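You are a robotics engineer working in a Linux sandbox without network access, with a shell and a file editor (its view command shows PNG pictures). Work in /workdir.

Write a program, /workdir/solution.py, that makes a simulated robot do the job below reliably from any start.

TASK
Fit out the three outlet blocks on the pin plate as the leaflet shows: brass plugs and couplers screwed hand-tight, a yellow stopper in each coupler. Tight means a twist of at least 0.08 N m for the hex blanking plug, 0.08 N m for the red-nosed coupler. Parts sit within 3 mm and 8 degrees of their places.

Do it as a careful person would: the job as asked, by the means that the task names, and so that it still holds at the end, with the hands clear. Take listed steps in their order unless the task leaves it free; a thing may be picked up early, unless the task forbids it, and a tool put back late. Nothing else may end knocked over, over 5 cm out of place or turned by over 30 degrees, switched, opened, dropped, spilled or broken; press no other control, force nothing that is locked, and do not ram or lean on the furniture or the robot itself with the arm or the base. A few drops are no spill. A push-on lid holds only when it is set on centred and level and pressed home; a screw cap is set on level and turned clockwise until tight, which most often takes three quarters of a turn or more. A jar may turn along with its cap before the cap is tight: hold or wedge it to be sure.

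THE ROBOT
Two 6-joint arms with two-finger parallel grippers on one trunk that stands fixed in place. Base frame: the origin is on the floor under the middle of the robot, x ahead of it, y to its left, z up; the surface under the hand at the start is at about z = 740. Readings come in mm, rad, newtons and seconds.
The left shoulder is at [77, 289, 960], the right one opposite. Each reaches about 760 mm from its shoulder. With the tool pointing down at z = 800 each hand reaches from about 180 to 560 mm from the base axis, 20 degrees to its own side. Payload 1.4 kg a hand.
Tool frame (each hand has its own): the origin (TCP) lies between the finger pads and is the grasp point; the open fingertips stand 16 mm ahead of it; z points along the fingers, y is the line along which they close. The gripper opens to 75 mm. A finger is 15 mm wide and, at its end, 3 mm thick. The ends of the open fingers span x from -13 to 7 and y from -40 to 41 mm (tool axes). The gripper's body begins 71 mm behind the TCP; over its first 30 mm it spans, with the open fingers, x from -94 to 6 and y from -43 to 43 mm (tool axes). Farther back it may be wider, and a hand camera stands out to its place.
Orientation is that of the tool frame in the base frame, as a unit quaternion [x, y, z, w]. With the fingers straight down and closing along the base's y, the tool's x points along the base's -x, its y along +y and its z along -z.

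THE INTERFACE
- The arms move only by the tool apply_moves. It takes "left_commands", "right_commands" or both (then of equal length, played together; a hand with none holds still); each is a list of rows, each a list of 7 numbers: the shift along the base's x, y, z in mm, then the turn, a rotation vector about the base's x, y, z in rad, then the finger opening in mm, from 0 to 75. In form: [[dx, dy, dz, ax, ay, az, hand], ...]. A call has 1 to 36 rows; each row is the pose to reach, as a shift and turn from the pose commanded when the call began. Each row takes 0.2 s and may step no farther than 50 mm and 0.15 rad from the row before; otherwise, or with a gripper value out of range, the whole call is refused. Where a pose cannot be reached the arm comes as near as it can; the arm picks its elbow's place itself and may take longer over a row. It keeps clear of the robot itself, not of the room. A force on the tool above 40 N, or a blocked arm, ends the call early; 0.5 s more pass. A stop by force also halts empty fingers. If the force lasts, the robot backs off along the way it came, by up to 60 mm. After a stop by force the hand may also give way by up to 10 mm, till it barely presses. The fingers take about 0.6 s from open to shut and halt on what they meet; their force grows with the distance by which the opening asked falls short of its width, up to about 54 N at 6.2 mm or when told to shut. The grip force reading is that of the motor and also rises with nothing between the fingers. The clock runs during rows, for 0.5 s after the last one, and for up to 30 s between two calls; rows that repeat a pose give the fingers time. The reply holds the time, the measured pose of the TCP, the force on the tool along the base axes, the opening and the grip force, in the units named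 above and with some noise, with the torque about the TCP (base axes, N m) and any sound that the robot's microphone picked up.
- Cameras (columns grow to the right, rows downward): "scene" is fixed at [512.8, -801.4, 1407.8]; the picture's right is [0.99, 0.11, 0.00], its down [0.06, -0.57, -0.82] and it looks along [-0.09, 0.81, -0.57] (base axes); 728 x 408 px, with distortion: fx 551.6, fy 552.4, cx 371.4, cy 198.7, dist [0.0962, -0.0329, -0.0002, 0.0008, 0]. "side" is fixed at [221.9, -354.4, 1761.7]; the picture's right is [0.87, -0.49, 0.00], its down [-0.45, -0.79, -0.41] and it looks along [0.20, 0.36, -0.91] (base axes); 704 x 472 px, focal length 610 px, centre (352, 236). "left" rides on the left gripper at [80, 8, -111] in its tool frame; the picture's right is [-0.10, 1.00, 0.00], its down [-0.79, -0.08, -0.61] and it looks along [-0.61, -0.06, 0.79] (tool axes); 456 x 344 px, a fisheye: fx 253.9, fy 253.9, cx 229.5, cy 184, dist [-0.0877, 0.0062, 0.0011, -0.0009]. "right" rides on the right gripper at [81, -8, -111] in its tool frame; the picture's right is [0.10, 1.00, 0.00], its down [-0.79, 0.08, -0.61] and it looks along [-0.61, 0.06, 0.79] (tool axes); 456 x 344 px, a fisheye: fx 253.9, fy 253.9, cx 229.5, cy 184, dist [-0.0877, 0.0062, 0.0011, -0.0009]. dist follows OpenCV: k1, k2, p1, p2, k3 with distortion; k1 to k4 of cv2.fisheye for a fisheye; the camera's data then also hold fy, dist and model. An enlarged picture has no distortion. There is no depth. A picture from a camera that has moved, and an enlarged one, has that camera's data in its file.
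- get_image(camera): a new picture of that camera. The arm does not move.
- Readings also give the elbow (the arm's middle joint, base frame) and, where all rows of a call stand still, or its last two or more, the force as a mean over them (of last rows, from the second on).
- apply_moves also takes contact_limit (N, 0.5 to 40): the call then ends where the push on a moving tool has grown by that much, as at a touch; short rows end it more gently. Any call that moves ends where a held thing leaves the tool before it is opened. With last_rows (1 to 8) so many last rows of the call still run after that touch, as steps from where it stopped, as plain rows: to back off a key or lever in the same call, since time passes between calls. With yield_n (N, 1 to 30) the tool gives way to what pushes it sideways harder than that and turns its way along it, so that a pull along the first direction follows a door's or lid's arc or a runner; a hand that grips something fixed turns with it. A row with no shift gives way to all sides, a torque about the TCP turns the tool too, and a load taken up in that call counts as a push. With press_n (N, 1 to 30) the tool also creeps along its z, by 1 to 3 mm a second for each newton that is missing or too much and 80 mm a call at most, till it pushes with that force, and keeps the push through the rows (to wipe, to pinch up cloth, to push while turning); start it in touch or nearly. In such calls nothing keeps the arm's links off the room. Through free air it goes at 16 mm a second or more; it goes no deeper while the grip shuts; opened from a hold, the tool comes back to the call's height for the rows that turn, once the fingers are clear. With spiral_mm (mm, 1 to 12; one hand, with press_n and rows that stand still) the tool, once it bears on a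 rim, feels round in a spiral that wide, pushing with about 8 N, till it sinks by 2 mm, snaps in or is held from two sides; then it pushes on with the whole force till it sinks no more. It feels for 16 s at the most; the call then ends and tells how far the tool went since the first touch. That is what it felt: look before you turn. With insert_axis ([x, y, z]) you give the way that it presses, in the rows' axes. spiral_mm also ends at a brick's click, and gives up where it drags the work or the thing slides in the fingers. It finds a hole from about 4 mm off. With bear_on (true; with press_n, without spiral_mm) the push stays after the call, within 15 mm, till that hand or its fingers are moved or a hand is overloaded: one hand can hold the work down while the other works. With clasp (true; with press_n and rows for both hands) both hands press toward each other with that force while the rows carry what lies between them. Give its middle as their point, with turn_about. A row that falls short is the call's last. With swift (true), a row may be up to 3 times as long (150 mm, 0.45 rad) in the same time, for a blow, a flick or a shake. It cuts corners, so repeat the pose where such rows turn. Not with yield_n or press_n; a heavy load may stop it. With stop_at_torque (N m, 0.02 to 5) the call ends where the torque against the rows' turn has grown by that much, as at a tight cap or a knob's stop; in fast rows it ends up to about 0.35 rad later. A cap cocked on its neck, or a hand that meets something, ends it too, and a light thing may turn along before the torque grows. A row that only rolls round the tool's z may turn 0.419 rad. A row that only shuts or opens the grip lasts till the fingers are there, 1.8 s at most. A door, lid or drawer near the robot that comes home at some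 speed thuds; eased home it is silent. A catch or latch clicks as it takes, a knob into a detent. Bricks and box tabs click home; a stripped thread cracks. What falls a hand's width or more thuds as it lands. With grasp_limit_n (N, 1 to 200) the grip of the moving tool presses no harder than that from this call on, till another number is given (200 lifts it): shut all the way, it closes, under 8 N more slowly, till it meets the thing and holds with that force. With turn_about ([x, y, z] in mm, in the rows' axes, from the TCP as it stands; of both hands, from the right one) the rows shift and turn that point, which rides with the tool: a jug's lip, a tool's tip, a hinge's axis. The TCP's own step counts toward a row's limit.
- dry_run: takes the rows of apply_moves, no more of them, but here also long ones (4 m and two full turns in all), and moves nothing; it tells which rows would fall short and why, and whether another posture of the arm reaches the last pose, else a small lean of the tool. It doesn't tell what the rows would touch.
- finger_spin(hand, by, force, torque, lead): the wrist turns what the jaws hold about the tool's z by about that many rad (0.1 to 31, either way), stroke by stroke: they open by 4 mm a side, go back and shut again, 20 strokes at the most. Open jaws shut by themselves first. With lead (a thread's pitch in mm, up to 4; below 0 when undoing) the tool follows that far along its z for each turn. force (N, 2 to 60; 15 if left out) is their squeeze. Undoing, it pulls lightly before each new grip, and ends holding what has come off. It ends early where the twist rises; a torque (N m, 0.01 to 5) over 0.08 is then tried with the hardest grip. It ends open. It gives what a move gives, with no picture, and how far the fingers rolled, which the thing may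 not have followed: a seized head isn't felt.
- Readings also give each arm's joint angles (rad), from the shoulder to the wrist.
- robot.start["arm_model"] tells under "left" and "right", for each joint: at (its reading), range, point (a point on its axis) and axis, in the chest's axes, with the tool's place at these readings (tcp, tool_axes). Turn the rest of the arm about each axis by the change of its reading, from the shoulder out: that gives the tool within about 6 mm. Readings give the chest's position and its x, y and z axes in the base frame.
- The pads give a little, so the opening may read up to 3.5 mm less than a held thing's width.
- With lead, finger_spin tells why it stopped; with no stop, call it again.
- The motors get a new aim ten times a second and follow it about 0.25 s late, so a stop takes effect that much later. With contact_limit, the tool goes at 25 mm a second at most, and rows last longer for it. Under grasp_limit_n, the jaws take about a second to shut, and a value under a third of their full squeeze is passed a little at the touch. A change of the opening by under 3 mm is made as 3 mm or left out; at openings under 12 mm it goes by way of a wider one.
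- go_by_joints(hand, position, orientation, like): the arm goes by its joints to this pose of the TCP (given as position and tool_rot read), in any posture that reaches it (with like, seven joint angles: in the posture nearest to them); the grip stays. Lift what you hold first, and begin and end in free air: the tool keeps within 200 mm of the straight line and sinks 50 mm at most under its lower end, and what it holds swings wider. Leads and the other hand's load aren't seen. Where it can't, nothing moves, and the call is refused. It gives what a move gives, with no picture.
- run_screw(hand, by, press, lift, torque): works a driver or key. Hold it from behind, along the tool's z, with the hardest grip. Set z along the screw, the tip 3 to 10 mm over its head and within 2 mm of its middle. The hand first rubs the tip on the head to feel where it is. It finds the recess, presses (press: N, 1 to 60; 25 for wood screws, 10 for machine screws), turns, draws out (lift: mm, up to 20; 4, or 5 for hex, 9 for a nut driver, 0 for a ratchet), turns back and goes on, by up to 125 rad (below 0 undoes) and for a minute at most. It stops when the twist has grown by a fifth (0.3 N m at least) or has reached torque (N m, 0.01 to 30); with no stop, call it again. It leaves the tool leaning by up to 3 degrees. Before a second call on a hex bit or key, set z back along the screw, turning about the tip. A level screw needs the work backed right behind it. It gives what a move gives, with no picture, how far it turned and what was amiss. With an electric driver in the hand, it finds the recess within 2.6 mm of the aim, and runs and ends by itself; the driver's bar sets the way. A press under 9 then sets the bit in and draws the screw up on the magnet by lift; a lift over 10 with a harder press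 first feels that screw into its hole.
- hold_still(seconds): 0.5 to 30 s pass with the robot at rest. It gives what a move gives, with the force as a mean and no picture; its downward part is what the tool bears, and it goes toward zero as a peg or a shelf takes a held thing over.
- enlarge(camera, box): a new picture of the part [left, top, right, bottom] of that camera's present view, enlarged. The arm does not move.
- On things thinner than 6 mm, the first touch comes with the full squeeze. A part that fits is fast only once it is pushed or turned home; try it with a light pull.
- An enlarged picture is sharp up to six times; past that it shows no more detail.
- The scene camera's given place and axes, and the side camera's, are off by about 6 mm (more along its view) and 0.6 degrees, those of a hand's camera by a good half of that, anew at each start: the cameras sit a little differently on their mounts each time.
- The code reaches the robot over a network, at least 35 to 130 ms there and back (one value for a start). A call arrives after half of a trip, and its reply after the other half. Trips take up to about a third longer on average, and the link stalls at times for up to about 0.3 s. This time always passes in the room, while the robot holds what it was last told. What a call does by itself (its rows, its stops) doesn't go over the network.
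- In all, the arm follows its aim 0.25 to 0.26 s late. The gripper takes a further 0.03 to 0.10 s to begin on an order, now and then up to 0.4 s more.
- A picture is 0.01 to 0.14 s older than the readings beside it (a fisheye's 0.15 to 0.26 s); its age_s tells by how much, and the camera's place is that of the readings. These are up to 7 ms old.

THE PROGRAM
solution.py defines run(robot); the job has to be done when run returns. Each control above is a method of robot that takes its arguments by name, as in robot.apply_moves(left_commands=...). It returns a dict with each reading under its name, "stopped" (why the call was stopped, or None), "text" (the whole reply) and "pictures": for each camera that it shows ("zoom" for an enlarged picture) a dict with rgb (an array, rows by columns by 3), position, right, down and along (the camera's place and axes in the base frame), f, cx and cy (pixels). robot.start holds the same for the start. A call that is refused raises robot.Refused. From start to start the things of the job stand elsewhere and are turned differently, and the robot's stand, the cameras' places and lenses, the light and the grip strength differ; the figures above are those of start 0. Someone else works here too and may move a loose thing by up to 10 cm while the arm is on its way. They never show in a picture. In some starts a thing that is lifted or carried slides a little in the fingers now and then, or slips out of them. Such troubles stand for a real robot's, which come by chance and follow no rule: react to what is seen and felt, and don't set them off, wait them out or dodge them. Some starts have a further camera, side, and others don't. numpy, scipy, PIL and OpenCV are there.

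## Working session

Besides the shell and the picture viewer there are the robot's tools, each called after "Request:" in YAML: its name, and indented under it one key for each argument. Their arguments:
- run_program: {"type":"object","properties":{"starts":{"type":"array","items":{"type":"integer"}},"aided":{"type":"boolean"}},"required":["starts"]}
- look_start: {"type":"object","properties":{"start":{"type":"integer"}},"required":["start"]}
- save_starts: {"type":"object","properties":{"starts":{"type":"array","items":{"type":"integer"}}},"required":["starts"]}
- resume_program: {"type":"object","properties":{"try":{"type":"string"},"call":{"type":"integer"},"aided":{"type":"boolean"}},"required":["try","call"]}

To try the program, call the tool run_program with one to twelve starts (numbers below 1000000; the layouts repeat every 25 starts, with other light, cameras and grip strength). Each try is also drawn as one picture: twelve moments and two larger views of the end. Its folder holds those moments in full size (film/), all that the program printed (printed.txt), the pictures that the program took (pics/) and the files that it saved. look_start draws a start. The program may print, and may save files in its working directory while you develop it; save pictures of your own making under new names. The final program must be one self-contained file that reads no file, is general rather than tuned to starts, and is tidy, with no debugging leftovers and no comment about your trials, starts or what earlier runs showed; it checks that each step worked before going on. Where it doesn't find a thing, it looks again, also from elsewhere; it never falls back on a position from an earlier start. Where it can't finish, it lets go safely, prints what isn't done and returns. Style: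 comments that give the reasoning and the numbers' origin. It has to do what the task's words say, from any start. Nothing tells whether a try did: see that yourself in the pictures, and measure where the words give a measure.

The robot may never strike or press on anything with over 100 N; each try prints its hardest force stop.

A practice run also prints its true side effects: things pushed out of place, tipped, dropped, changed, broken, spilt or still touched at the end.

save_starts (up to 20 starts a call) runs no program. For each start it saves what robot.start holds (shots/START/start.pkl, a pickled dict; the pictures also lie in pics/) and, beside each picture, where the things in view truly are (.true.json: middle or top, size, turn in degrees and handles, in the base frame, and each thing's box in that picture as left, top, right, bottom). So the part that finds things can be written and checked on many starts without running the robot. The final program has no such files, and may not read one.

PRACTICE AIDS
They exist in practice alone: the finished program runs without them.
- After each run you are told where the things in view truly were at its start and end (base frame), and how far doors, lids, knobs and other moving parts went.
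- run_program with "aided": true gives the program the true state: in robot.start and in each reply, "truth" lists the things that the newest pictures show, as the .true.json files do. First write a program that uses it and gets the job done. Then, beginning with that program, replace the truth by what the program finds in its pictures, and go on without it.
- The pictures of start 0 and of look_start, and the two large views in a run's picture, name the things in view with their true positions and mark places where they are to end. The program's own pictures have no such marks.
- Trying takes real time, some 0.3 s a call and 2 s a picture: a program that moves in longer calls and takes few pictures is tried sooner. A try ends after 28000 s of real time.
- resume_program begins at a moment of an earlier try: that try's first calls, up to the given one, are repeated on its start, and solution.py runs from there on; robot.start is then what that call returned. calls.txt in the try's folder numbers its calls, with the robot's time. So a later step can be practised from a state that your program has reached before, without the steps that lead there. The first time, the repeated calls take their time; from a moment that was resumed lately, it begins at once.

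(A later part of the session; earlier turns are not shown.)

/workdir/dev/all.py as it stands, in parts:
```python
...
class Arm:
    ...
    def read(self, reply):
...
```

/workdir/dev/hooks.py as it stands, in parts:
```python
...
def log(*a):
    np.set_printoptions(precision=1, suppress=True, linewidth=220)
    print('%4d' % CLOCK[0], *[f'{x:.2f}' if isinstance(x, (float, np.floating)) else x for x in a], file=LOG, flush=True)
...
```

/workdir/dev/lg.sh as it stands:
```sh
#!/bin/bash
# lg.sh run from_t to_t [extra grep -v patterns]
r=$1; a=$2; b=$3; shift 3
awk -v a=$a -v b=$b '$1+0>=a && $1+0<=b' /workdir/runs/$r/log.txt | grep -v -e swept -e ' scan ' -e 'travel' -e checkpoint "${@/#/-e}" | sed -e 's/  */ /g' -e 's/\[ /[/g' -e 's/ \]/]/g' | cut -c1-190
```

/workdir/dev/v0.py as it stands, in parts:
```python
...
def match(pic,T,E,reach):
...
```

View /tmp/kv.png

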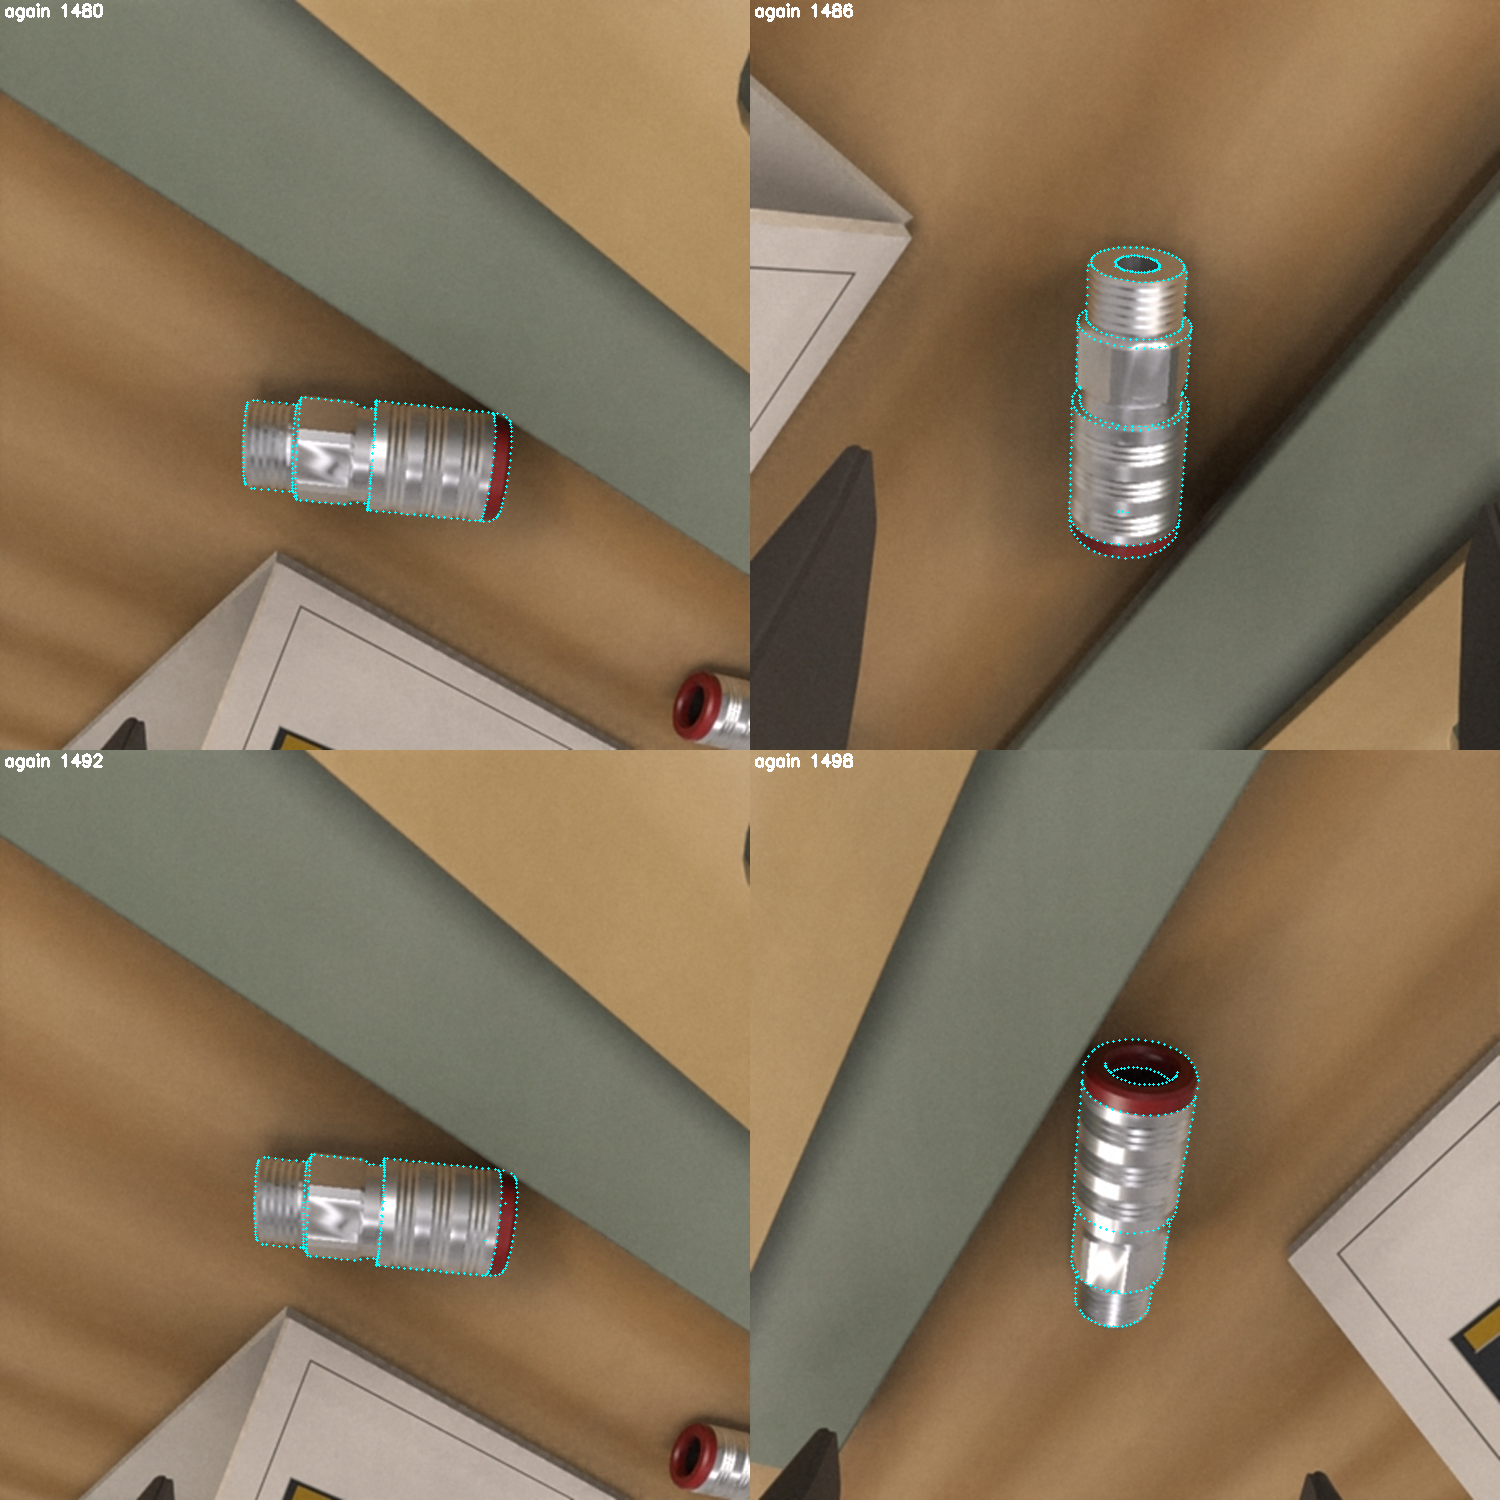

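```bash
cd /workdir && dev/lg.sh 030_start55 2038 2175 locate view slide | head -60;
```

```text
2038 bolder 51 0.50
2038 inspect 0.55 [0. -0.1 0.6] slant 0.73 coupler at [70. -85.1 807.7] tilt 0 dir 111 | true coupler off [0. -0.1 0.7] yaw 139 tilt 0
2038 SLOT 9 the stopper of the left outlet
2038 pick left cost 2626506.63 stopper at [-3. -85.2 756.9] tilt 94 dir -180 | true block off [-41. -0.2 -19.1] yaw 1 tilt 0 yaw 0 lean 9 cant 0 pinch [-0. 0. 14.2] axis [1. 0. -0.1]
2038 TROUBLE a stopper seems to leave no room for the fingers
2049 search over, missing []
2049 pick left cost 0.48 stopper at [-90.8 -137. 762.1] tilt 1 dir 3 | true stopper off [-0.8 -0. 1.1] yaw -103 tilt 0 yaw -72 lean 15 cant -0 pinch [-0. 0. 16.4] axis [-0.3 0. -1.]
2063 again [0.56, 0.54] stopper at [-89.9 -136.9 762.1] tilt 0 dir 3 | true stopper off [0.1 0.1 1.1] yaw -103 tilt 0 moved [0.9 0.1 -0.1]
2063 take cost 0.48 yaw -72 lean 15 cant -0 pinch [-0. 0. 16.4] axis [-0.3 0. -1.]
2065 again [0.58] stopper at [-90.2 -136.8 762.1] tilt 1 dir -8 | true stopper off [-0.2 0.2 1.1] yaw -103 tilt 0 moved [-0.3 0.1 0.]
2068 at grasp [-1.2 0.5 -2.7]
2070 shut [-2.2 0.6 -3.9] w 17.50
2074 gauge [0.39, 0.37] shift [-0.4 0.1 0.7] turn [-0.2 -0.9 0.1] pinch [-0.1 1.5 12.6] w 17.50 stopper at [-89.9 -134.9 829.8] tilt 0 dir 18 | true stopper off [1.1 0.1 -0.2] yaw -104 tilt 
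2074 release cost 3.03 fit 0.39
2074 fit the stopper of the left outlet left yaw 15 lean 14 cant -0
2080 gauge [0.4, 0.3] shift [-0.2 -0. 0.2] turn [-0. -0.2 0.] pinch [-0.1 1.7 12.8] w 17.10 stopper at [69.3 83.8 899.] tilt 0 dir 105 | true stopper off [0.3 0.8 1.] yaw -16 tilt 1
2085 gauge [0.4, 0.27] shift [0.1 0. -0.1] turn [-0. 0.2 0.] pinch [-0.1 1.7 12.7] w 17.10 stopper at [69.7 86.1 847.6] tilt 0 dir 105 | true stopper off [1.7 1.1 0.6] yaw -16 tilt 1
2085 register [-1.2 0. 6.5] tilt [0.2 -0.1] yaw 104.18
2088 gauge [0.29, 0.3] shift [-1.7 -0.1 2.] turn [0.2 -8.8 -0.] pinch [-0. 3. 14.7] w 17.10 stopper at [71.8 86.4 835.] tilt 8 dir 105 | true stopper off [1.8 0.4 -1.] yaw -15 tilt 1
2088 register [3.2 1.2 -6.7] tilt [-8.5 -2.] yaw 104.84
2091 gauge [0.36, 0.31] shift [-0.1 -0. 0.1] turn [0. 0.1 -0.] pinch [-0. 3.2 14.9] w 17.10 stopper at [69.4 82.7 836.6] tilt 1 dir 105 | true stopper off [-1.6 -3.3 1.6] yaw -16 tilt 11
2091 register [2.7 0.8 -8.1] tilt [0.7 1.] yaw 105.08
2094 gauge [0.35, 0.34] shift [-0. -0. 0.] turn [0. 0.2 -0.] pinch [0. 3.2 14.9] w 17.10 stopper at [72.5 85.5 833.2] tilt 1 dir 105 | true stopper off [1.5 -0.5 -1.8] yaw -16 tilt 10
2094 register [2.7 0.7 -8.3] tilt [-0.1 0.9] yaw 105.01
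2098 gauge [0.34, 0.32] shift [0. 0. 0.] turn [0. 0.1 -0.] pinch [-0. 3.2 14.9] w 17.10 stopper at [72.4 84.8 833.4] tilt 1 dir 105 | true stopper off [2.4 -1.2 -1.6] yaw -16 tilt 9
2098 register [2.7 0.7 -8.3] tilt [-0.5 0.6] yaw 105.10
2101 gauge [0.36, 0.31] shift [0. -0. -0.] turn [0. -0.3 -0.] pinch [-0. 3.2 14.9] w 17.10 stopper at [72.8 87.2 833.7] tilt 1 dir 105 | true stopper off [2.8 2.2 -1.3] yaw -16 tilt 9
2101 register [2.8 0.7 -8.3] tilt [-0.8 0.7] yaw 104.91
2104 gauge [0.35, 0.34] shift [-0. -0. -0.] turn [0. -0. -0.] pinch [0. 3.2 14.9] w 17.10 stopper at [71.8 85. 833.8] tilt 1 dir 105 | true stopper off [1.8 -0. -1.2] yaw -16 tilt 9
2104 register [2.7 0.7 -8.3] tilt [-0.4 0.6] yaw 104.87
2107 TROUBLE the stopper of the left outlet did not go in
2112 release cost 2.98 fit inf
2119 gauge [0.34, 0.32] shift [-0.1 0. 0.2] turn [0. 0.2 -0.] pinch [0. 3.3 15.1] w 17.10 stopper at [-113.9 290.7 831.4] tilt 0 dir 120 | true stopper off [-0.9 2.7 -1.6] yaw -1 tilt 9
2119 put stopper at [-112. 288. 761.5] tilt 0 dir 120 | true stopper off [1. 0. -71.5] yaw -1 tilt 9 yaw 30 lean 5 cant 0
2125 down [-1.2 0.1 -1.6] [0.3 0.6 0.]
2132 again [0.77, 0.77] stopper at [-117. 284.1 762.] tilt 1 dir 7 | true stopper off [0. 1.1 1.] yaw -2 tilt 0 moved [-3.1 -2.9 0.5]
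2132 pick left cost 0.47 stopper at [-117. 284.1 762.] tilt 1 dir 7 | true stopper off [0. 1.1 1.] yaw -2 tilt 0 yaw 67 lean 15 cant 0 pinch [-0. 0. 16.4] axis [-0.3 0. -1.]
2138 again [0.75, 0.75] stopper at [-117.8 283.8 762.] tilt 0 dir -10 | true stopper off [-0.8 0.8 1.] yaw -2 tilt 0 moved [-0.8 -0.3 -0.1]
2138 take cost 0.48 yaw 65 lean 15 cant -0 pinch [-0. 0. 16.4] axis [-0.3 0. -1.]
2141 again [0.76] stopper at [-117.9 284. 761.5] tilt 1 dir 0 | true stopper off [-0.9 1. 0.5] yaw -2 tilt 0 moved [-0.1 0.2 -0.5]
2143 at grasp [-1. -1. -1.7]
2145 shut [-1.6 -2. -2.9] w 17.10
2148 gauge [0.48, 0.42] shift [-0.6 0.1 -0.5] turn [0. -0.4 -0.] pinch [-0.1 1.2 12.7] w 17.10 stopper at [-121. 285.7 830.5] tilt 1 dir 155 | true stopper off [-2. 1.7 1.5] yaw -3 tilt 1
2148 release cost 3.02 fit 0.39
2148 fit the stopper of the left outlet left yaw 15 lean 15 cant 0
2153 gauge [0.38, 0.36] shift [-0.3 -0. 0.2] turn [0. -0.4 -0.] pinch [-0. 1.5 12.8] w 17.10 stopper at [70.3 86.1 901.] tilt 0 dir 105 | true stopper off [0.3 1.1 1.] yaw -52 tilt 1
2156 gauge [0.37, 0.31] shift [-0.3 0. 0.4] turn [-0. -0.2 0.] pinch [-0.1 1.9 13.1] w 17.10 stopper at [70.2 86.1 853.3] tilt 0 dir 105 | true stopper off [1.2 1.1 0.3] yaw -53 tilt 1
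2156 register [-0.6 0. 11.7] tilt [-0.5 -0.2] yaw 103.91
2160 gauge [0.28, 0.25] shift [0.4 0. -0.5] turn [-0. 0.5 0.] pinch [-0.1 1.4 12.7] w 17.10 stopper at [69. 86.5 835.9] tilt 1 dir 105 | true stopper off [0. 1.5 0.9] yaw -52 tilt 1
2160 register [-1. -0.3 -5.7] tilt [0.8 -0.1] yaw 104.64
2161 gauge [0.29, 0.31] shift [2.8 0.3 -3.6] turn [-0.3 7.8 0.1] pinch [-0.4 -2.1 10.3] w 17.10 stopper at [65.3 84.2 838.] tilt 8 dir 105 | true stopper off [-3.7 -0.8 4.] yaw -52 tilt 1
2161 register [-5.6 -1.3 -3.2] tilt [7.9 1.8] yaw 104.57
2163 gauge [0.28, 0.23] shift [-0. -0.2 -0.1] turn [0.1 -0.2 -0.] pinch [-0.2 -2.1 10.2] w 17.10 stopper at [63.6 85.4 836.5] tilt 2 dir 105 | true stopper off [-5.4 0.4 2.5] yaw -52 tilt 6
2163 register [-5.2 -1.2 -3.8] tilt [1.1 1.3] yaw 104.42
2164 gauge [0.29, 0.22] shift [0. -0.1 -0.] turn [0. -0. -0.] pinch [-0.1 -2.1 10.2] w 17.10 stopper at [59.5 83.5 831.2] tilt 3 dir 104 | true stopper off [-9.5 -1.5 -2.8] yaw -52 tilt 6
2164 register [-10.9 -1.6 -10.5] tilt [2.7 0.6] yaw 104.23
2173 bolder 111 0.55
2173 inspect 0.70 [0. -0.2 0.5] slant 0.65 stopper at [70. 84.8 834.2] tilt 0 dir 105 | true stopper off [0. -0.2 1.2] yaw -53 tilt 0
2173 SLOT 11 the stopper of the right outlet
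2173 pick left cost 1.34 stopper at [-41.3 -58.5 761.3] tilt 1 dir -16 | true stopper off [-0.3 0.5 0.3] yaw 108 tilt 0 yaw -31 lean 25 cant -0 pinch [0. 0. 16.3] axis [-0.4 0. -0.9]
```

```bash
cd /workdir && grep "  have" runs/030_start56/log.txt | cut -c1-150 | grep plug; dev/lg.sh 030_start56 250 660 view slide stroke register | grep -v "locate.*True" | head -70;
```

```text
  72   have 0.37 plug at [ 164.4 -104.7  751.9] tilt 0 dir 20 | true plug off [0.4 0.3 0.9] yaw 80 tilt 0
  72   have 0.47 plug at [125.3 -89.7 763.7] tilt 0 dir -28 | true plug off [0.3 0.3 0.7] yaw 92 tilt 0
  72   have 0.45 plug at [-181.1  -35.3  751.1] tilt 90 dir -174 | true plug off [-1.1  1.7  2.1] yaw -84 tilt 90
 257 inspect 0.82 [0. 0.4 -0.2] slant 0.67 block at [37.9 -84.6 776.3] tilt 0 dir -0 | true block off [-0.1 -0.6 0.3] yaw 0 tilt 0
 257 SLOT 3 the plug of the left outlet
 257 pick left cost 3.58 plug at [125.3 -89.7 763.7] tilt 0 dir -28 | true plug off [0.3 0.3 0.7] yaw 92 tilt 0 yaw -13 lean 35 cant 0 pinch [0. -0. 17.5] axis [-0.6 0. -0.8]
 262 again [0.38, 0.38] plug at [125.9 -90.7 763.3] tilt 0 dir 32 | true plug off [0.9 -0.7 0.3] yaw 92 tilt 0 moved [0.6 -1. -0.4]
 262 take cost 2.74 yaw 2 lean 35 cant 0 pinch [0. -0. 17.5] axis [-0.6 0. -0.8]
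 266 again [0.1] plug at [124.9 -91. 763.8] tilt 1 dir 31 | true plug off [-0.1 -1. 0.8] yaw 92 tilt 0 moved [-1. -0.3 0.5]
 266 TROUBLE a plug is no longer where it was
 286 search over, missing []
 286 pick left cost 5.96 plug at [125.6 -90.3 763.8] tilt 1 dir 32 | true plug off [0.6 -0.3 0.8] yaw 92 tilt 0 yaw 2 lean 35 cant -0 pinch [0. -0. 17.5] axis [-0.6 0. -0.8]
 291 again [0.37, 0.37] plug at [125.5 -90.9 763.7] tilt 0 dir 32 | true plug off [0.5 -0.9 0.7] yaw 92 tilt 0 moved [-0.2 -0.6 -0.1]
 291 take cost 5.90 yaw 2 lean 35 cant -0 pinch [0. -0. 17.5] axis [-0.6 0. -0.8]
 294 again [0.1] plug at [125.2 -91. 763.6] tilt 0 dir 31 | true plug off [0.2 -1. 0.6] yaw 92 tilt 0 moved [-0.3 -0.1 -0.]
 294 TROUBLE a plug is no longer where it was
 312 search over, missing []
 312 pick left cost 6.12 plug at [-181.1 -35.3 751.1] tilt 90 dir -174 | true plug off [-1.1 1.7 2.1] yaw -84 tilt 90 yaw 6 lean -5 cant 0 pinch [-0. 0. 15.3] axis [1. 0. 0.1]
 318 again [0.51, 0.51] plug at [-180.4 -37.6 749.9] tilt 90 dir -174 | true plug off [-0.4 -0.6 0.9] yaw -84 tilt 90 moved [0.7 -2.3 -1.1]
 318 take cost 6.17 yaw 6 lean -5 cant 0 pinch [-0. 0. 15.3] axis [1. 0. 0.1]
 321 again [0.47] plug at [-180.5 -36.9 749.8] tilt 90 dir -174 | true plug off [-0.5 0.1 0.8] yaw -84 tilt 90 moved [-0.1 0.7 -0.1]
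 324 at grasp [-0.6 0.6 1.2]
 326 shut [-1.8 -0.4 -0.8] w 20.90
 329 gauge [0.18, 0.19] shift [3. 0.7 -4.9] turn [0. 7.2 -1.2] pinch [-0.6 6.2 13.9] w 20.90 plug at [-184.1 -35.4 825.] tilt 82 dir -173 | true plug off [-3.1 0.6 6.] yaw -84 tilt 90
 329 release cost 11.44 fit inf
 337 gauge [0.23, 0.23] shift [-2.7 -0.9 4.8] turn [0.1 -1. 0.4] pinch [0.3 1.4 16.8] w 20.90 plug at [-15.1 228.6 829.4] tilt 91 dir 89 | true plug off [0.9 0.6 0.4] yaw -177 tilt 97
 337 put plug at [-14. 232. 763.1] tilt 91 dir 90 | true plug off [2. 4. -65.9] yaw -177 tilt 97 yaw -91 lean 2 cant -0
 344 down [-1.5 -0.7 0.1] [0.3 -0.1 0.2]
 351 again [0.3, 0.42] plug at [-17.5 230.3 762.] tilt 90 dir 89 | true plug off [0.5 0.3 1.] yaw 179 tilt 90 moved [-0.3 -1.2 -0.9]
 351 pick left cost 2.99 plug at [125.6 -90.3 763.7] tilt 0 dir 32 | true plug off [0.6 -0.3 0.7] yaw 92 tilt 0 yaw 2 lean 35 cant -0 pinch [0. -0. 17.5] axis [-0.6 0. -0.8]
 360 again [0.4, 0.4] plug at [125.4 -91. 763.8] tilt 0 dir 32 | true plug off [0.4 -1. 0.8] yaw 92 tilt 0 moved [-0.3 -0.7 0.]
 360 take cost 2.87 yaw 2 lean 35 cant -0 pinch [0. -0. 17.5] axis [-0.6 0. -0.8]
 364 again [0.07] plug at [126.3 -91.3 763.1] tilt 1 dir 30 | true plug off [1.3 -1.3 0.1] yaw 92 tilt 0 moved [0.9 -0.3 -0.7]
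 364 TROUBLE a plug is no longer where it was
 382 search over, missing []
 382 pick left cost 3.32 plug at [-17.5 230.3 762.] tilt 90 dir 89 | true plug off [0.5 0.3 1.] yaw 179 tilt 90 yaw 89 lean -35 cant -0 pinch [0. 0. 16.9] axis [-0.8 0. -0.6]
 390 again [0.55, 0.56] plug at [-17.4 230.1 762.5] tilt 90 dir 89 | true plug off [0.6 0.1 1.5] yaw 179 tilt 90 moved [0.1 -0.2 0.5]
 390 take cost 3.25 yaw 89 lean -35 cant -0 pinch [0. 0. 16.9] axis [-0.8 0. -0.6]
 393 again [0.59] plug at [-17.3 230.3 762.5] tilt 91 dir 89 | true plug off [0.7 0.3 1.5] yaw 179 tilt 90 moved [0. 0.2 -0.]
 396 at grasp [-0.3 1. 1.3]
 398 shut [-0.6 1.4 1.6] w 20.90
 401 gauge [0.51, 0.49] shift [-0.3 0.1 -0.8] turn [-0.1 0.1 0.2] pinch [-0. 1.2 16.7] w 20.90 plug at [-17.8 231. 830.1] tilt 91 dir 88 | true plug off [0.2 1. 2.1] yaw 178 tilt 90
 401 release cost 2.90 fit 1708.70
 413 bolder 220 0.30
 413 locate left False 275 0.37 surprise 4.92 moved [0. 0. 0.]
 413 gauge [0.46, 0.43] shift [-0. -0. 0.1] turn [-0. 0.1 0.] pinch [-0. 1.2 16.7] w 20.90 plug at [56.3 274.4 832.6] tilt 0 dir 45 | true plug off [1.3 -0.6 1.6] yaw 16 tilt 1
 413 put plug at [56. 274. 763.] tilt 0 dir 45 | true plug off [1. -1. -68.] yaw 16 tilt 1 yaw -45 lean 55 cant -0
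 420 down [0.6 1.1 0.2] [0.1 0.3 0.1]
 427 locate left False 209 0.28 surprise 4.10 moved [0. 0. 0.]
 427 again [0.3, 0.38] plug at [57.6 274.8 763.6] tilt 1 dir 16 | true plug off [1.6 0.8 0.6] yaw 15 tilt 0 moved [1.4 -0. 0.6]
 427 pick left cost 0.13 plug at [56.2 274.8 763.] tilt 1 dir 16 | true plug off [0.2 0.8 0.] yaw 15 tilt 0 yaw -14 lean 10 cant -0 pinch [-0. 0. 18.] axis [-0.2 0. -1.]
 434 again [0.47, 0.47] plug at [56.6 274.6 764.3] tilt 0 dir 15 | true plug off [0.6 0.6 1.3] yaw 15 tilt 0 moved [0.4 -0.2 1.3]
 434 take cost 0.13 yaw -15 lean 10 cant -0 pinch [-0. 0. 18.] axis [-0.2 0. -1.]
 437 again [0.48] plug at [56.7 274.5 763.8] tilt 0 dir 15 | true plug off [0.7 0.5 0.8] yaw 15 tilt 0 moved [0.1 -0.1 -0.4]
 440 at grasp [0.1 -1. 1.1]
 442 shut [-0.3 -1.1 0.2] w 18.20
 445 gauge [0.35, 0.25] shift [0.4 -0.1 0.] turn [-0.5 0.2 -0.2] pinch [0.1 -0. 18.2] w 18.20 plug at [54.6 275.4 830.1] tilt 0 dir 75 | true plug off [1.6 1.4 1.1] yaw 15 tilt 1
 445 release cost 2.64 fit 0.11
 445 fit the plug of the left outlet left yaw 45 lean 10 cant -0
 451 gauge [0.44, 0.41] shift [0. 0. -0.] turn [-0.1 0. -0.1] pinch [0.1 -0. 18.2] w 18.20 plug at [29.8 86.4 863.7] tilt 0 dir 135 | true plug off [0.8 -0.6 1.7] yaw 75 tilt 0
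 454 gauge [0.37, 0.3] shift [0. 0. -0.] turn [0. 0.1 -0.1] pinch [0.1 -0. 18.1] w 18.20 plug at [31.4 85.9 814.5] tilt 0 dir 135 | true plug off [0.4 -1.1 0.5] yaw 75 tilt 0
 458 gauge [0.43, 0.37] shift [-0. 0. 0.] turn [-0. -0.1 -0.1] pinch [0.1 -0. 18.2] w 18.20 plug at [29.4 85.2 797.2] tilt 0 dir 135 | true plug off [0.4 -0.8 0.2] yaw 75 tilt 0
 588 !! stopped in row 3 (left hand): the torque grew by the amount asked; the commanded pose is now the measured one []
 595 !! stopped in row 2 (left hand): the torque grew by the amount asked; the commanded pose is now the measured one []
 603 bolder 87 0.56
 603 inspect 0.36 [-0.1 0.1 -0.] slant 0.68 plug at [29.7 85.1 793.] tilt 0 dir 135 | true plug off [-0.3 -0.9 1.] yaw 73 tilt 0
 603 SLOT 4 the plug of the middle outlet
 603 pick left cost 3.01 plug at [125.6 -90.4 763.8] tilt 1 dir 32 | true plug off [0.6 -0.4 0.8] yaw 92 tilt 0 yaw 2 lean 35 cant -0 pinch [0. -0. 17.5] axis [-0.6 0. -0.8]
 610 again [0.4, 0.4] plug at [125.7 -90.9 763.5] tilt 0 dir 32 | true plug off [0.7 -0.9 0.5] yaw 92 tilt 0 moved [0. -0.5 -0.3]
 610 take cost 2.82 yaw 2 lean 35 cant -0 pinch [0. -0. 17.5] axis [-0.6 0. -0.8]
 612 again [0.11] plug at [125.7 -91. 763.3] tilt 0 dir 31 | true plug off [0.7 -1. 0.3] yaw 92 tilt 0 moved [0. -0.1 -0.2]
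 612 TROUBLE a plug is no longer where it was
 630 search over, missing []
```

```bash
cd /workdir && cat dev/kv.py; python3 dev/kv.py 030_start55 2155 2163 gauge
```

```text
"""kv.py run  t0 t1 [tags]  -> /tmp/kv.png with overlays"""
exec(open('/workdir/dev/lib.py').read())
K={k.name:k for k in KINDS}
def load(run,t0=0,t1=1e9):
    out=[]
    for p in sorted(glob.glob(f'/workdir/runs/{run}/kept*.pkl')):
        n=p[-6:-4]
        if n.isdigit() and (int(n)*250>t1+1 or int(n)*250+250<t0): continue
        with open(p,'rb') as f:
            while True:
                try: out.append(pickle.load(f))
                except EOFError: break
    return [d for d in out if t0<=d['t']<t1+1]
def pic(d,mask=True):
    P=Picture(dict(d,rgb=cv2.imdecode(d['png'],1)),d['eye'])
    if mask: P.clear=cv2.imdecode(d['clear'],0)
    return P
def show(d,size=520,plain=False):
    P=pic(d); k=size/P.rgb.shape[1]; im=cv2.resize(P.rgb,None,fx=k,fy=k,interpolation=cv2.INTER_CUBIC); cl=cv2.resize(P.clear,im.shape[1::-1],interpolation=cv2.INTER_NEAREST)
    if not plain:
        if d['tag']=='locate': im[cl==0]=(im[cl==0]*.6).astype(np.uint8)
        def draw(pts,c): dots(im,(P.project(pts)+.5)*k-.5,c,1 if size>600 else 0)
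        if d['tag']=='locate': draw(bench_edges(P.eye[:3,3])[:,:3],(255,0,255))
        if d['cargo']: T=d['tool']@d['held']; draw(moved_edges(T,K[d['cargo']].outline(apply(inv(T),P.eye[:3,3])))[:,:3],(0,255,0))
        if d.get('found') is not None: T=d['found']; draw(moved_edges(T,K[d['kind']].outline(apply(inv(T),P.eye[:3,3])))[:,:3],(0,255,255))
    cv2.putText(im,'%s %d'%(d['tag'],d['t']),(4,16),0,.55,(255,255,255),2); return im
if __name__=='__main__':
    t0,t1=map(float,sys.argv[2:4]); D=load(sys.argv[1],t0,t1); tags=[a for a in sys.argv[4:] if a!='plain']
    S=[d for d in D if t0<=d['t']<t1+1 and (not tags or d['tag'] in tags)]; print(len(S),[(d['tag'],int(d['t'])) for d in S][:30])
    S=S[:12]; n=2 if len(S)<=4 else 3 if len(S)<=9 else 4
    save('/tmp/kv.png',[show(d,1500//n,'plain' in sys.argv) for d in S],n)
4 [('gauge', 2156), ('gauge', 2160), ('gauge', 2161), ('gauge', 2163)]
```

View /tmp/kv.png

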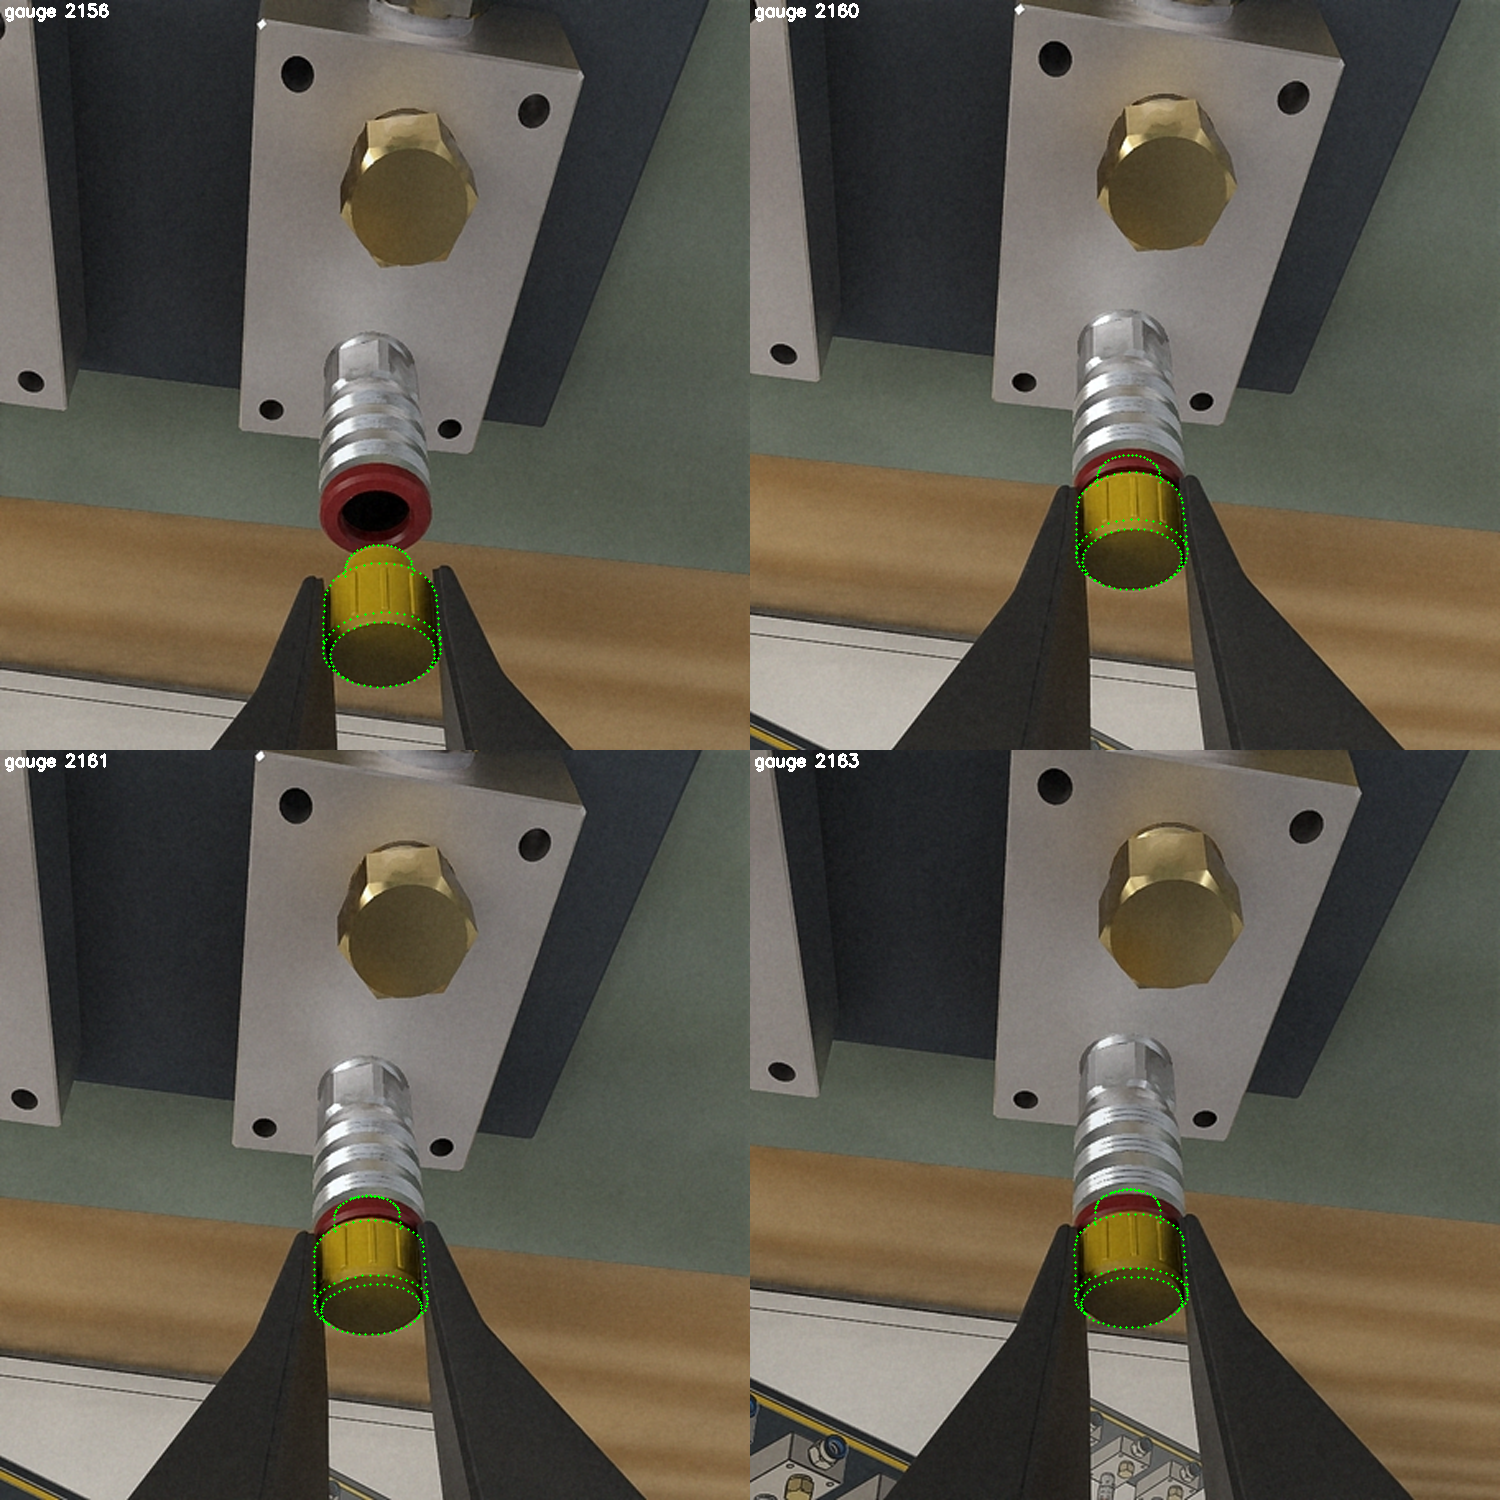

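```bash
cd /workdir && cat > dev/g3.py <<'E'
import re,glob,sys,numpy as np
V=lambda s: np.array(s.split(),float)
for p in sorted(glob.glob('runs/%s*/log.txt'%sys.argv[1])):
    L=open(p).read().split('\n'); n=0
    for i,l in enumerate(L):
        m=re.match(r'\s*(\d+)\s+gauge \[(.*?), (.*?)\] shift \[(.*?)\] turn \[(.*?)\] pinch \[(.*?)\] w (\S+) (\w+) at \[(.*?)\] tilt (\d+) dir (\S+) \| true (\w+) off \[(.*?)\] yaw (\S+) tilt (\d+)',l)
        if not m: continue
        n+=1
        reg=any('register' in x for x in L[i+1:i+4] if x[:4]==l[:4])
        sh,tu,off=V(m[4]),V(m[5]),V(m[13])
        if np.linalg.norm(sh)>2.2 or np.linalg.norm(tu)>3.5:
            print(p[14:16],m[1],'REG' if reg else '   ',m[8][:4],m[2],m[3],'shift %.1f turn %.1f'%(np.linalg.norm(sh),tu[1]),'off %.1f'%np.linalg.norm(off),'tilt',m[10],m[15])
E
python3 dev/g3.py 030; for s in 60 66 67 68 69 74; do echo == $s; grep "TROUBLE" runs/030_start$s/log.txt | cut -c1-110 | head -8; done
```

```text
55 434     bloc 0.51 0.72 shift 1.3 turn 0.0 off 11.1 tilt 6 5
55 1844     coup 0.37 0.37 shift 0.8 turn -8.5 off 0.7 tilt 81 89
55 1856     coup 0.5 0.52 shift 1.9 turn 4.4 off 1.5 tilt 5 9
55 2088 REG stop 0.29 0.3 shift 2.6 turn -8.8 off 2.1 tilt 8 1
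55 2161 REG stop 0.29 0.31 shift 4.6 turn 7.8 off 5.5 tilt 8 1
56 329     plug 0.18 0.19 shift 5.8 turn 7.2 off 6.8 tilt 82 90
56 337     plug 0.23 0.23 shift 5.6 turn -1.0 off 1.2 tilt 91 97
56 1055     coup 0.39 0.42 shift 2.8 turn 2.3 off 1.9 tilt 2 0
56 1305     coup 0.41 0.41 shift 1.4 turn -4.4 off 1.8 tilt 4 0
56 1361 REG coup 0.37 0.38 shift 2.8 turn 1.4 off 1.8 tilt 2 0
56 1735 REG coup 0.48 0.5 shift 2.5 turn 1.3 off 3.2 tilt 4 2
56 1790     coup 0.08 0.37 shift 2.1 turn 10.1 off 2.3 tilt 10 1
56 1801 REG coup 0.4 0.48 shift 1.0 turn -8.1 off 1.7 tilt 5 6
56 1915 REG coup 0.48 0.51 shift 2.5 turn 1.4 off 2.5 tilt 4 2
56 2102 REG stop 0.25 0.25 shift 3.3 turn 7.7 off 3.5 tilt 8 1
60 1478     coup 0.5 0.56 shift 3.0 turn 2.0 off 2.4 tilt 3 1
60 1719 REG stop 0.34 0.35 shift 0.1 turn -6.9 off 2.1 tilt 7 1
60 1769 REG stop 0.19 0.25 shift 5.3 turn 4.5 off 4.0 tilt 5 0
66 461     plug 0.14 0.22 shift 5.2 turn 6.1 off 6.1 tilt 7 1
66 465     plug 0.22 0.25 shift 3.8 turn -7.4 off 1.0 tilt 7 7
66 874     coup 0.47 0.52 shift 3.8 turn 9.8 off 1.8 tilt 82 90
66 886     coup 0.48 0.55 shift 3.1 turn 7.3 off 6.0 tilt 8 8
67 289     plug 0.23 0.45 shift 2.8 turn -0.7 off 1.9 tilt 1 1
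67 1006     coup 0.31 0.32 shift 2.9 turn 7.2 off 1.8 tilt 90 89
67 1273     coup 0.39 0.4 shift 0.9 turn -8.0 off 0.5 tilt 82 88
67 1287     coup 0.38 0.39 shift 1.8 turn 3.9 off 1.2 tilt 5 8
67 1813 REG stop 0.05 0.28 shift 3.5 turn -8.7 off 3.4 tilt 8 0
68 475     plug 0.33 0.33 shift 1.9 turn -0.8 off 2.0 tilt 4 4
68 531     plug 0.38 0.43 shift 2.6 turn -3.9 off 0.7 tilt 4 4
68 776     plug 0.08 0.3 shift 3.1 turn 2.5 off 2.6 tilt 3 4
68 969     coup 0.48 0.58 shift 7.4 turn 14.2 off 4.5 tilt 77 89
68 1232     coup -0.09 0.33 shift 0.9 turn -11.0 off 1.3 tilt 80 89
68 1240     coup 0.48 0.49 shift 1.4 turn 6.7 off 4.9 tilt 8 10
68 1449     coup 0.18 0.45 shift 9.9 turn 9.4 off 6.7 tilt 124 109
68 1486     coup 0.3 0.41 shift 3.7 turn 5.3 off 4.4 tilt 94 90
68 1496     coup 0.38 0.44 shift 0.5 turn -8.2 off 2.2 tilt 4 1
69 145     bloc 0.57 0.75 shift 5.4 turn 0.4 off 7.3 tilt 0 0
69 819     coup 0.13 0.47 shift 2.2 turn 1.5 off 2.9 tilt 101 106
69 882     coup 0.47 0.48 shift 0.9 turn -3.9 off 1.0 tilt 3 0
69 1126     coup 0.01 0.3 shift 2.2 turn 5.8 off 3.7 tilt 93 90
69 1133     coup 0.33 0.34 shift 7.1 turn 9.1 off 11.1 tilt 99 88
74 217     bloc 0.8 0.76 shift 2.3 turn -1.7 off 1.3 tilt 1 1
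== 60
== 66
 184 TROUBLE the arm stopped: out of reach
 193 TROUBLE the arm stopped: out of reach
 200 TROUBLE the arm stopped: out of reach
 209 TROUBLE the arm stopped: out of reach
 217 TROUBLE the arm stopped: out of reach
 225 TROUBLE the arm stopped: out of reach
 234 TROUBLE the arm stopped: out of reach
 242 TROUBLE the arm stopped: out of reach
== 67
 241 TROUBLE a plug is no longer where it was
 623 TROUBLE the arm stopped: stopped in row 6 (right hand): the held thing left the tool; the commanded pose 
 898 TROUBLE it stands proud
1473 TROUBLE the arm stopped: out of reach
1928 TROUBLE the arm stopped: stopped in row 8 (right hand): the held thing left the tool; the commanded pose 
== 68
 801 TROUBLE the fingers have no proper hold of the plug
1564 TROUBLE the coupler of the right outlet did not go in
1963 TROUBLE the arm stopped: stopped in row 4 (right hand): the held thing left the tool; the commanded pose 
2041 TROUBLE a stopper is no longer where it was
2202 TROUBLE no stopper is to be found
2354 TROUBLE no stopper is to be found
2492 TROUBLE no stopper is to be found
2640 TROUBLE no stopper is to be found
== 69
1177 TROUBLE the arm stopped: stopped in row 5 (left hand): the held thing left the tool; the commanded pose i
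1685 TROUBLE a stopper seems to leave no room for the fingers
1726 TROUBLE the fingers have no proper hold of the stopper
== 74
1067 TROUBLE the coupler of the middle outlet did not go in
```

```bash
cd /workdir && sed -n '/^class Fit/,$p' dev/src/20_pictures.py; cat dev/lib.py | head -30
```

```text
class Fit:
    """Lays a model's edges on the pictures.

    `outline(eye)` gives the edges that show from a point in the model's frame. The model starts at the pose `guess`;
    the columns of `freedom` are the motions (see `step`) open to it, each of one standard deviation. `reaches` are
    the search widths in pixels, from coarse to fine. The result is `pose`, its `spread` (a covariance), and the `count`
    and `share` of the edges in view that lie on one in the picture.
    """

    def __init__(self, pictures, outline, guess, freedom, reaches, noise=0.5):
        u = np.zeros(freedom.shape[1])
        for reach in reaches:
            self.pose = guess @ step(freedom @ u)
            matches, in_view = [], 0
            for picture in pictures:
                seen_from = inv(picture.eye) @ self.pose
                rows = outline(inv(seen_from)[:3, 3])
                pixels, normals = across(picture, moved_edges(seen_from, rows))
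                visible = picture.sees(pixels) & (apply(seen_from, rows[:, :3])[:, 2] > 20)
                rows, pixels, normals = rows[visible], pixels[visible], normals[visible]
                found, offsets = find_edges(picture, pixels, normals, rows[:, 9:], reach)
                matches.append((picture, inv(picture.eye) @ guess, rows[found, :3],
                                (pixels + offsets[:, None] * normals)[found], normals[found]))
                in_view += len(rows)

            def misses(u):
                motion = step(freedom @ u)
                return np.concatenate([((picture.pixels(apply(T @ motion, points)) - targets) * normals).sum(1)
                                       for picture, T, points, targets, normals in matches])

            miss, J = slopes(misses, u, np.full(len(u), 1e-3))
            sigma, change = max(noise, (reach - 1.5) / 3), np.zeros(len(u))
            for width in (2 * sigma, 1.4 * sigma, sigma, sigma, sigma, sigma):
                weights = 1 / (1 + ((miss + J @ change) / width) ** 2) ** 2 / width ** 2
                information = J.T @ (J * weights[:, None]) + np.eye(len(u))
                change = -np.linalg.solve(information, J.T @ (weights * miss) + u)
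            u, miss = u + change, miss + J @ change
        self.pose = guess @ step(freedom @ u)
        self.spread = freedom @ np.linalg.solve(information, freedom.T)
        self.surprise = np.linalg.norm(u)
        self.count = int((np.abs(miss) < 2 * noise).sum())
        self.share = self.count / max(in_view, 1)
import glob,pickle,json,sys
exec(compile(''.join(open(p).read() for p in sorted(glob.glob('/workdir/dev/src/*.py'))),'/workdir/dev/all.py','exec'))
open('/workdir/dev/all.py','w').write(''.join(open(p).read() for p in sorted(glob.glob('/workdir/dev/src/*.py'))))
np.set_printoptions(precision=2,suppress=True,linewidth=190)
def truth(s):
    T={}
    for f in glob.glob(f'/workdir/shots/{s}/pics/*.true.json'):
        for t in json.load(open(f))['things']: T[(t['name'],tuple(t['centre']))]=t
    return list(T.values())
def board_of(s): return np.array([t['centre'] for t in truth(s) if 'board' in t['name']][0])*[1,1,0]
class Still:
    class Refused(Exception): pass
    def __init__(s,n): s.start=pickle.load(open(f'/workdir/shots/{n}/start.pkl','rb'))
    def get_image(s,camera): return s.start
def save(name,ims,n=3):
    h=max(i.shape[0] for i in ims);w=max(i.shape[1] for i in ims)
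    M=np.zeros((h*((len(ims)+n-1)//n),w*min(n,len(ims)),3),np.uint8)
    for k,i in enumerate(ims): M[h*(k//n):h*(k//n)+i.shape[0],w*(k%n):w*(k%n)+i.shape[1]]=i
    cv2.imwrite(name,M[...,::-1])
def dots(im,uv,c=(255,0,0),r=0):
    for u in np.atleast_2d(uv):
        if np.isfinite(u).all() and np.abs(u).max()<5000: cv2.circle(im,(int(round(u[0])),int(round(u[1]))),r,c,-1)
    return im
```

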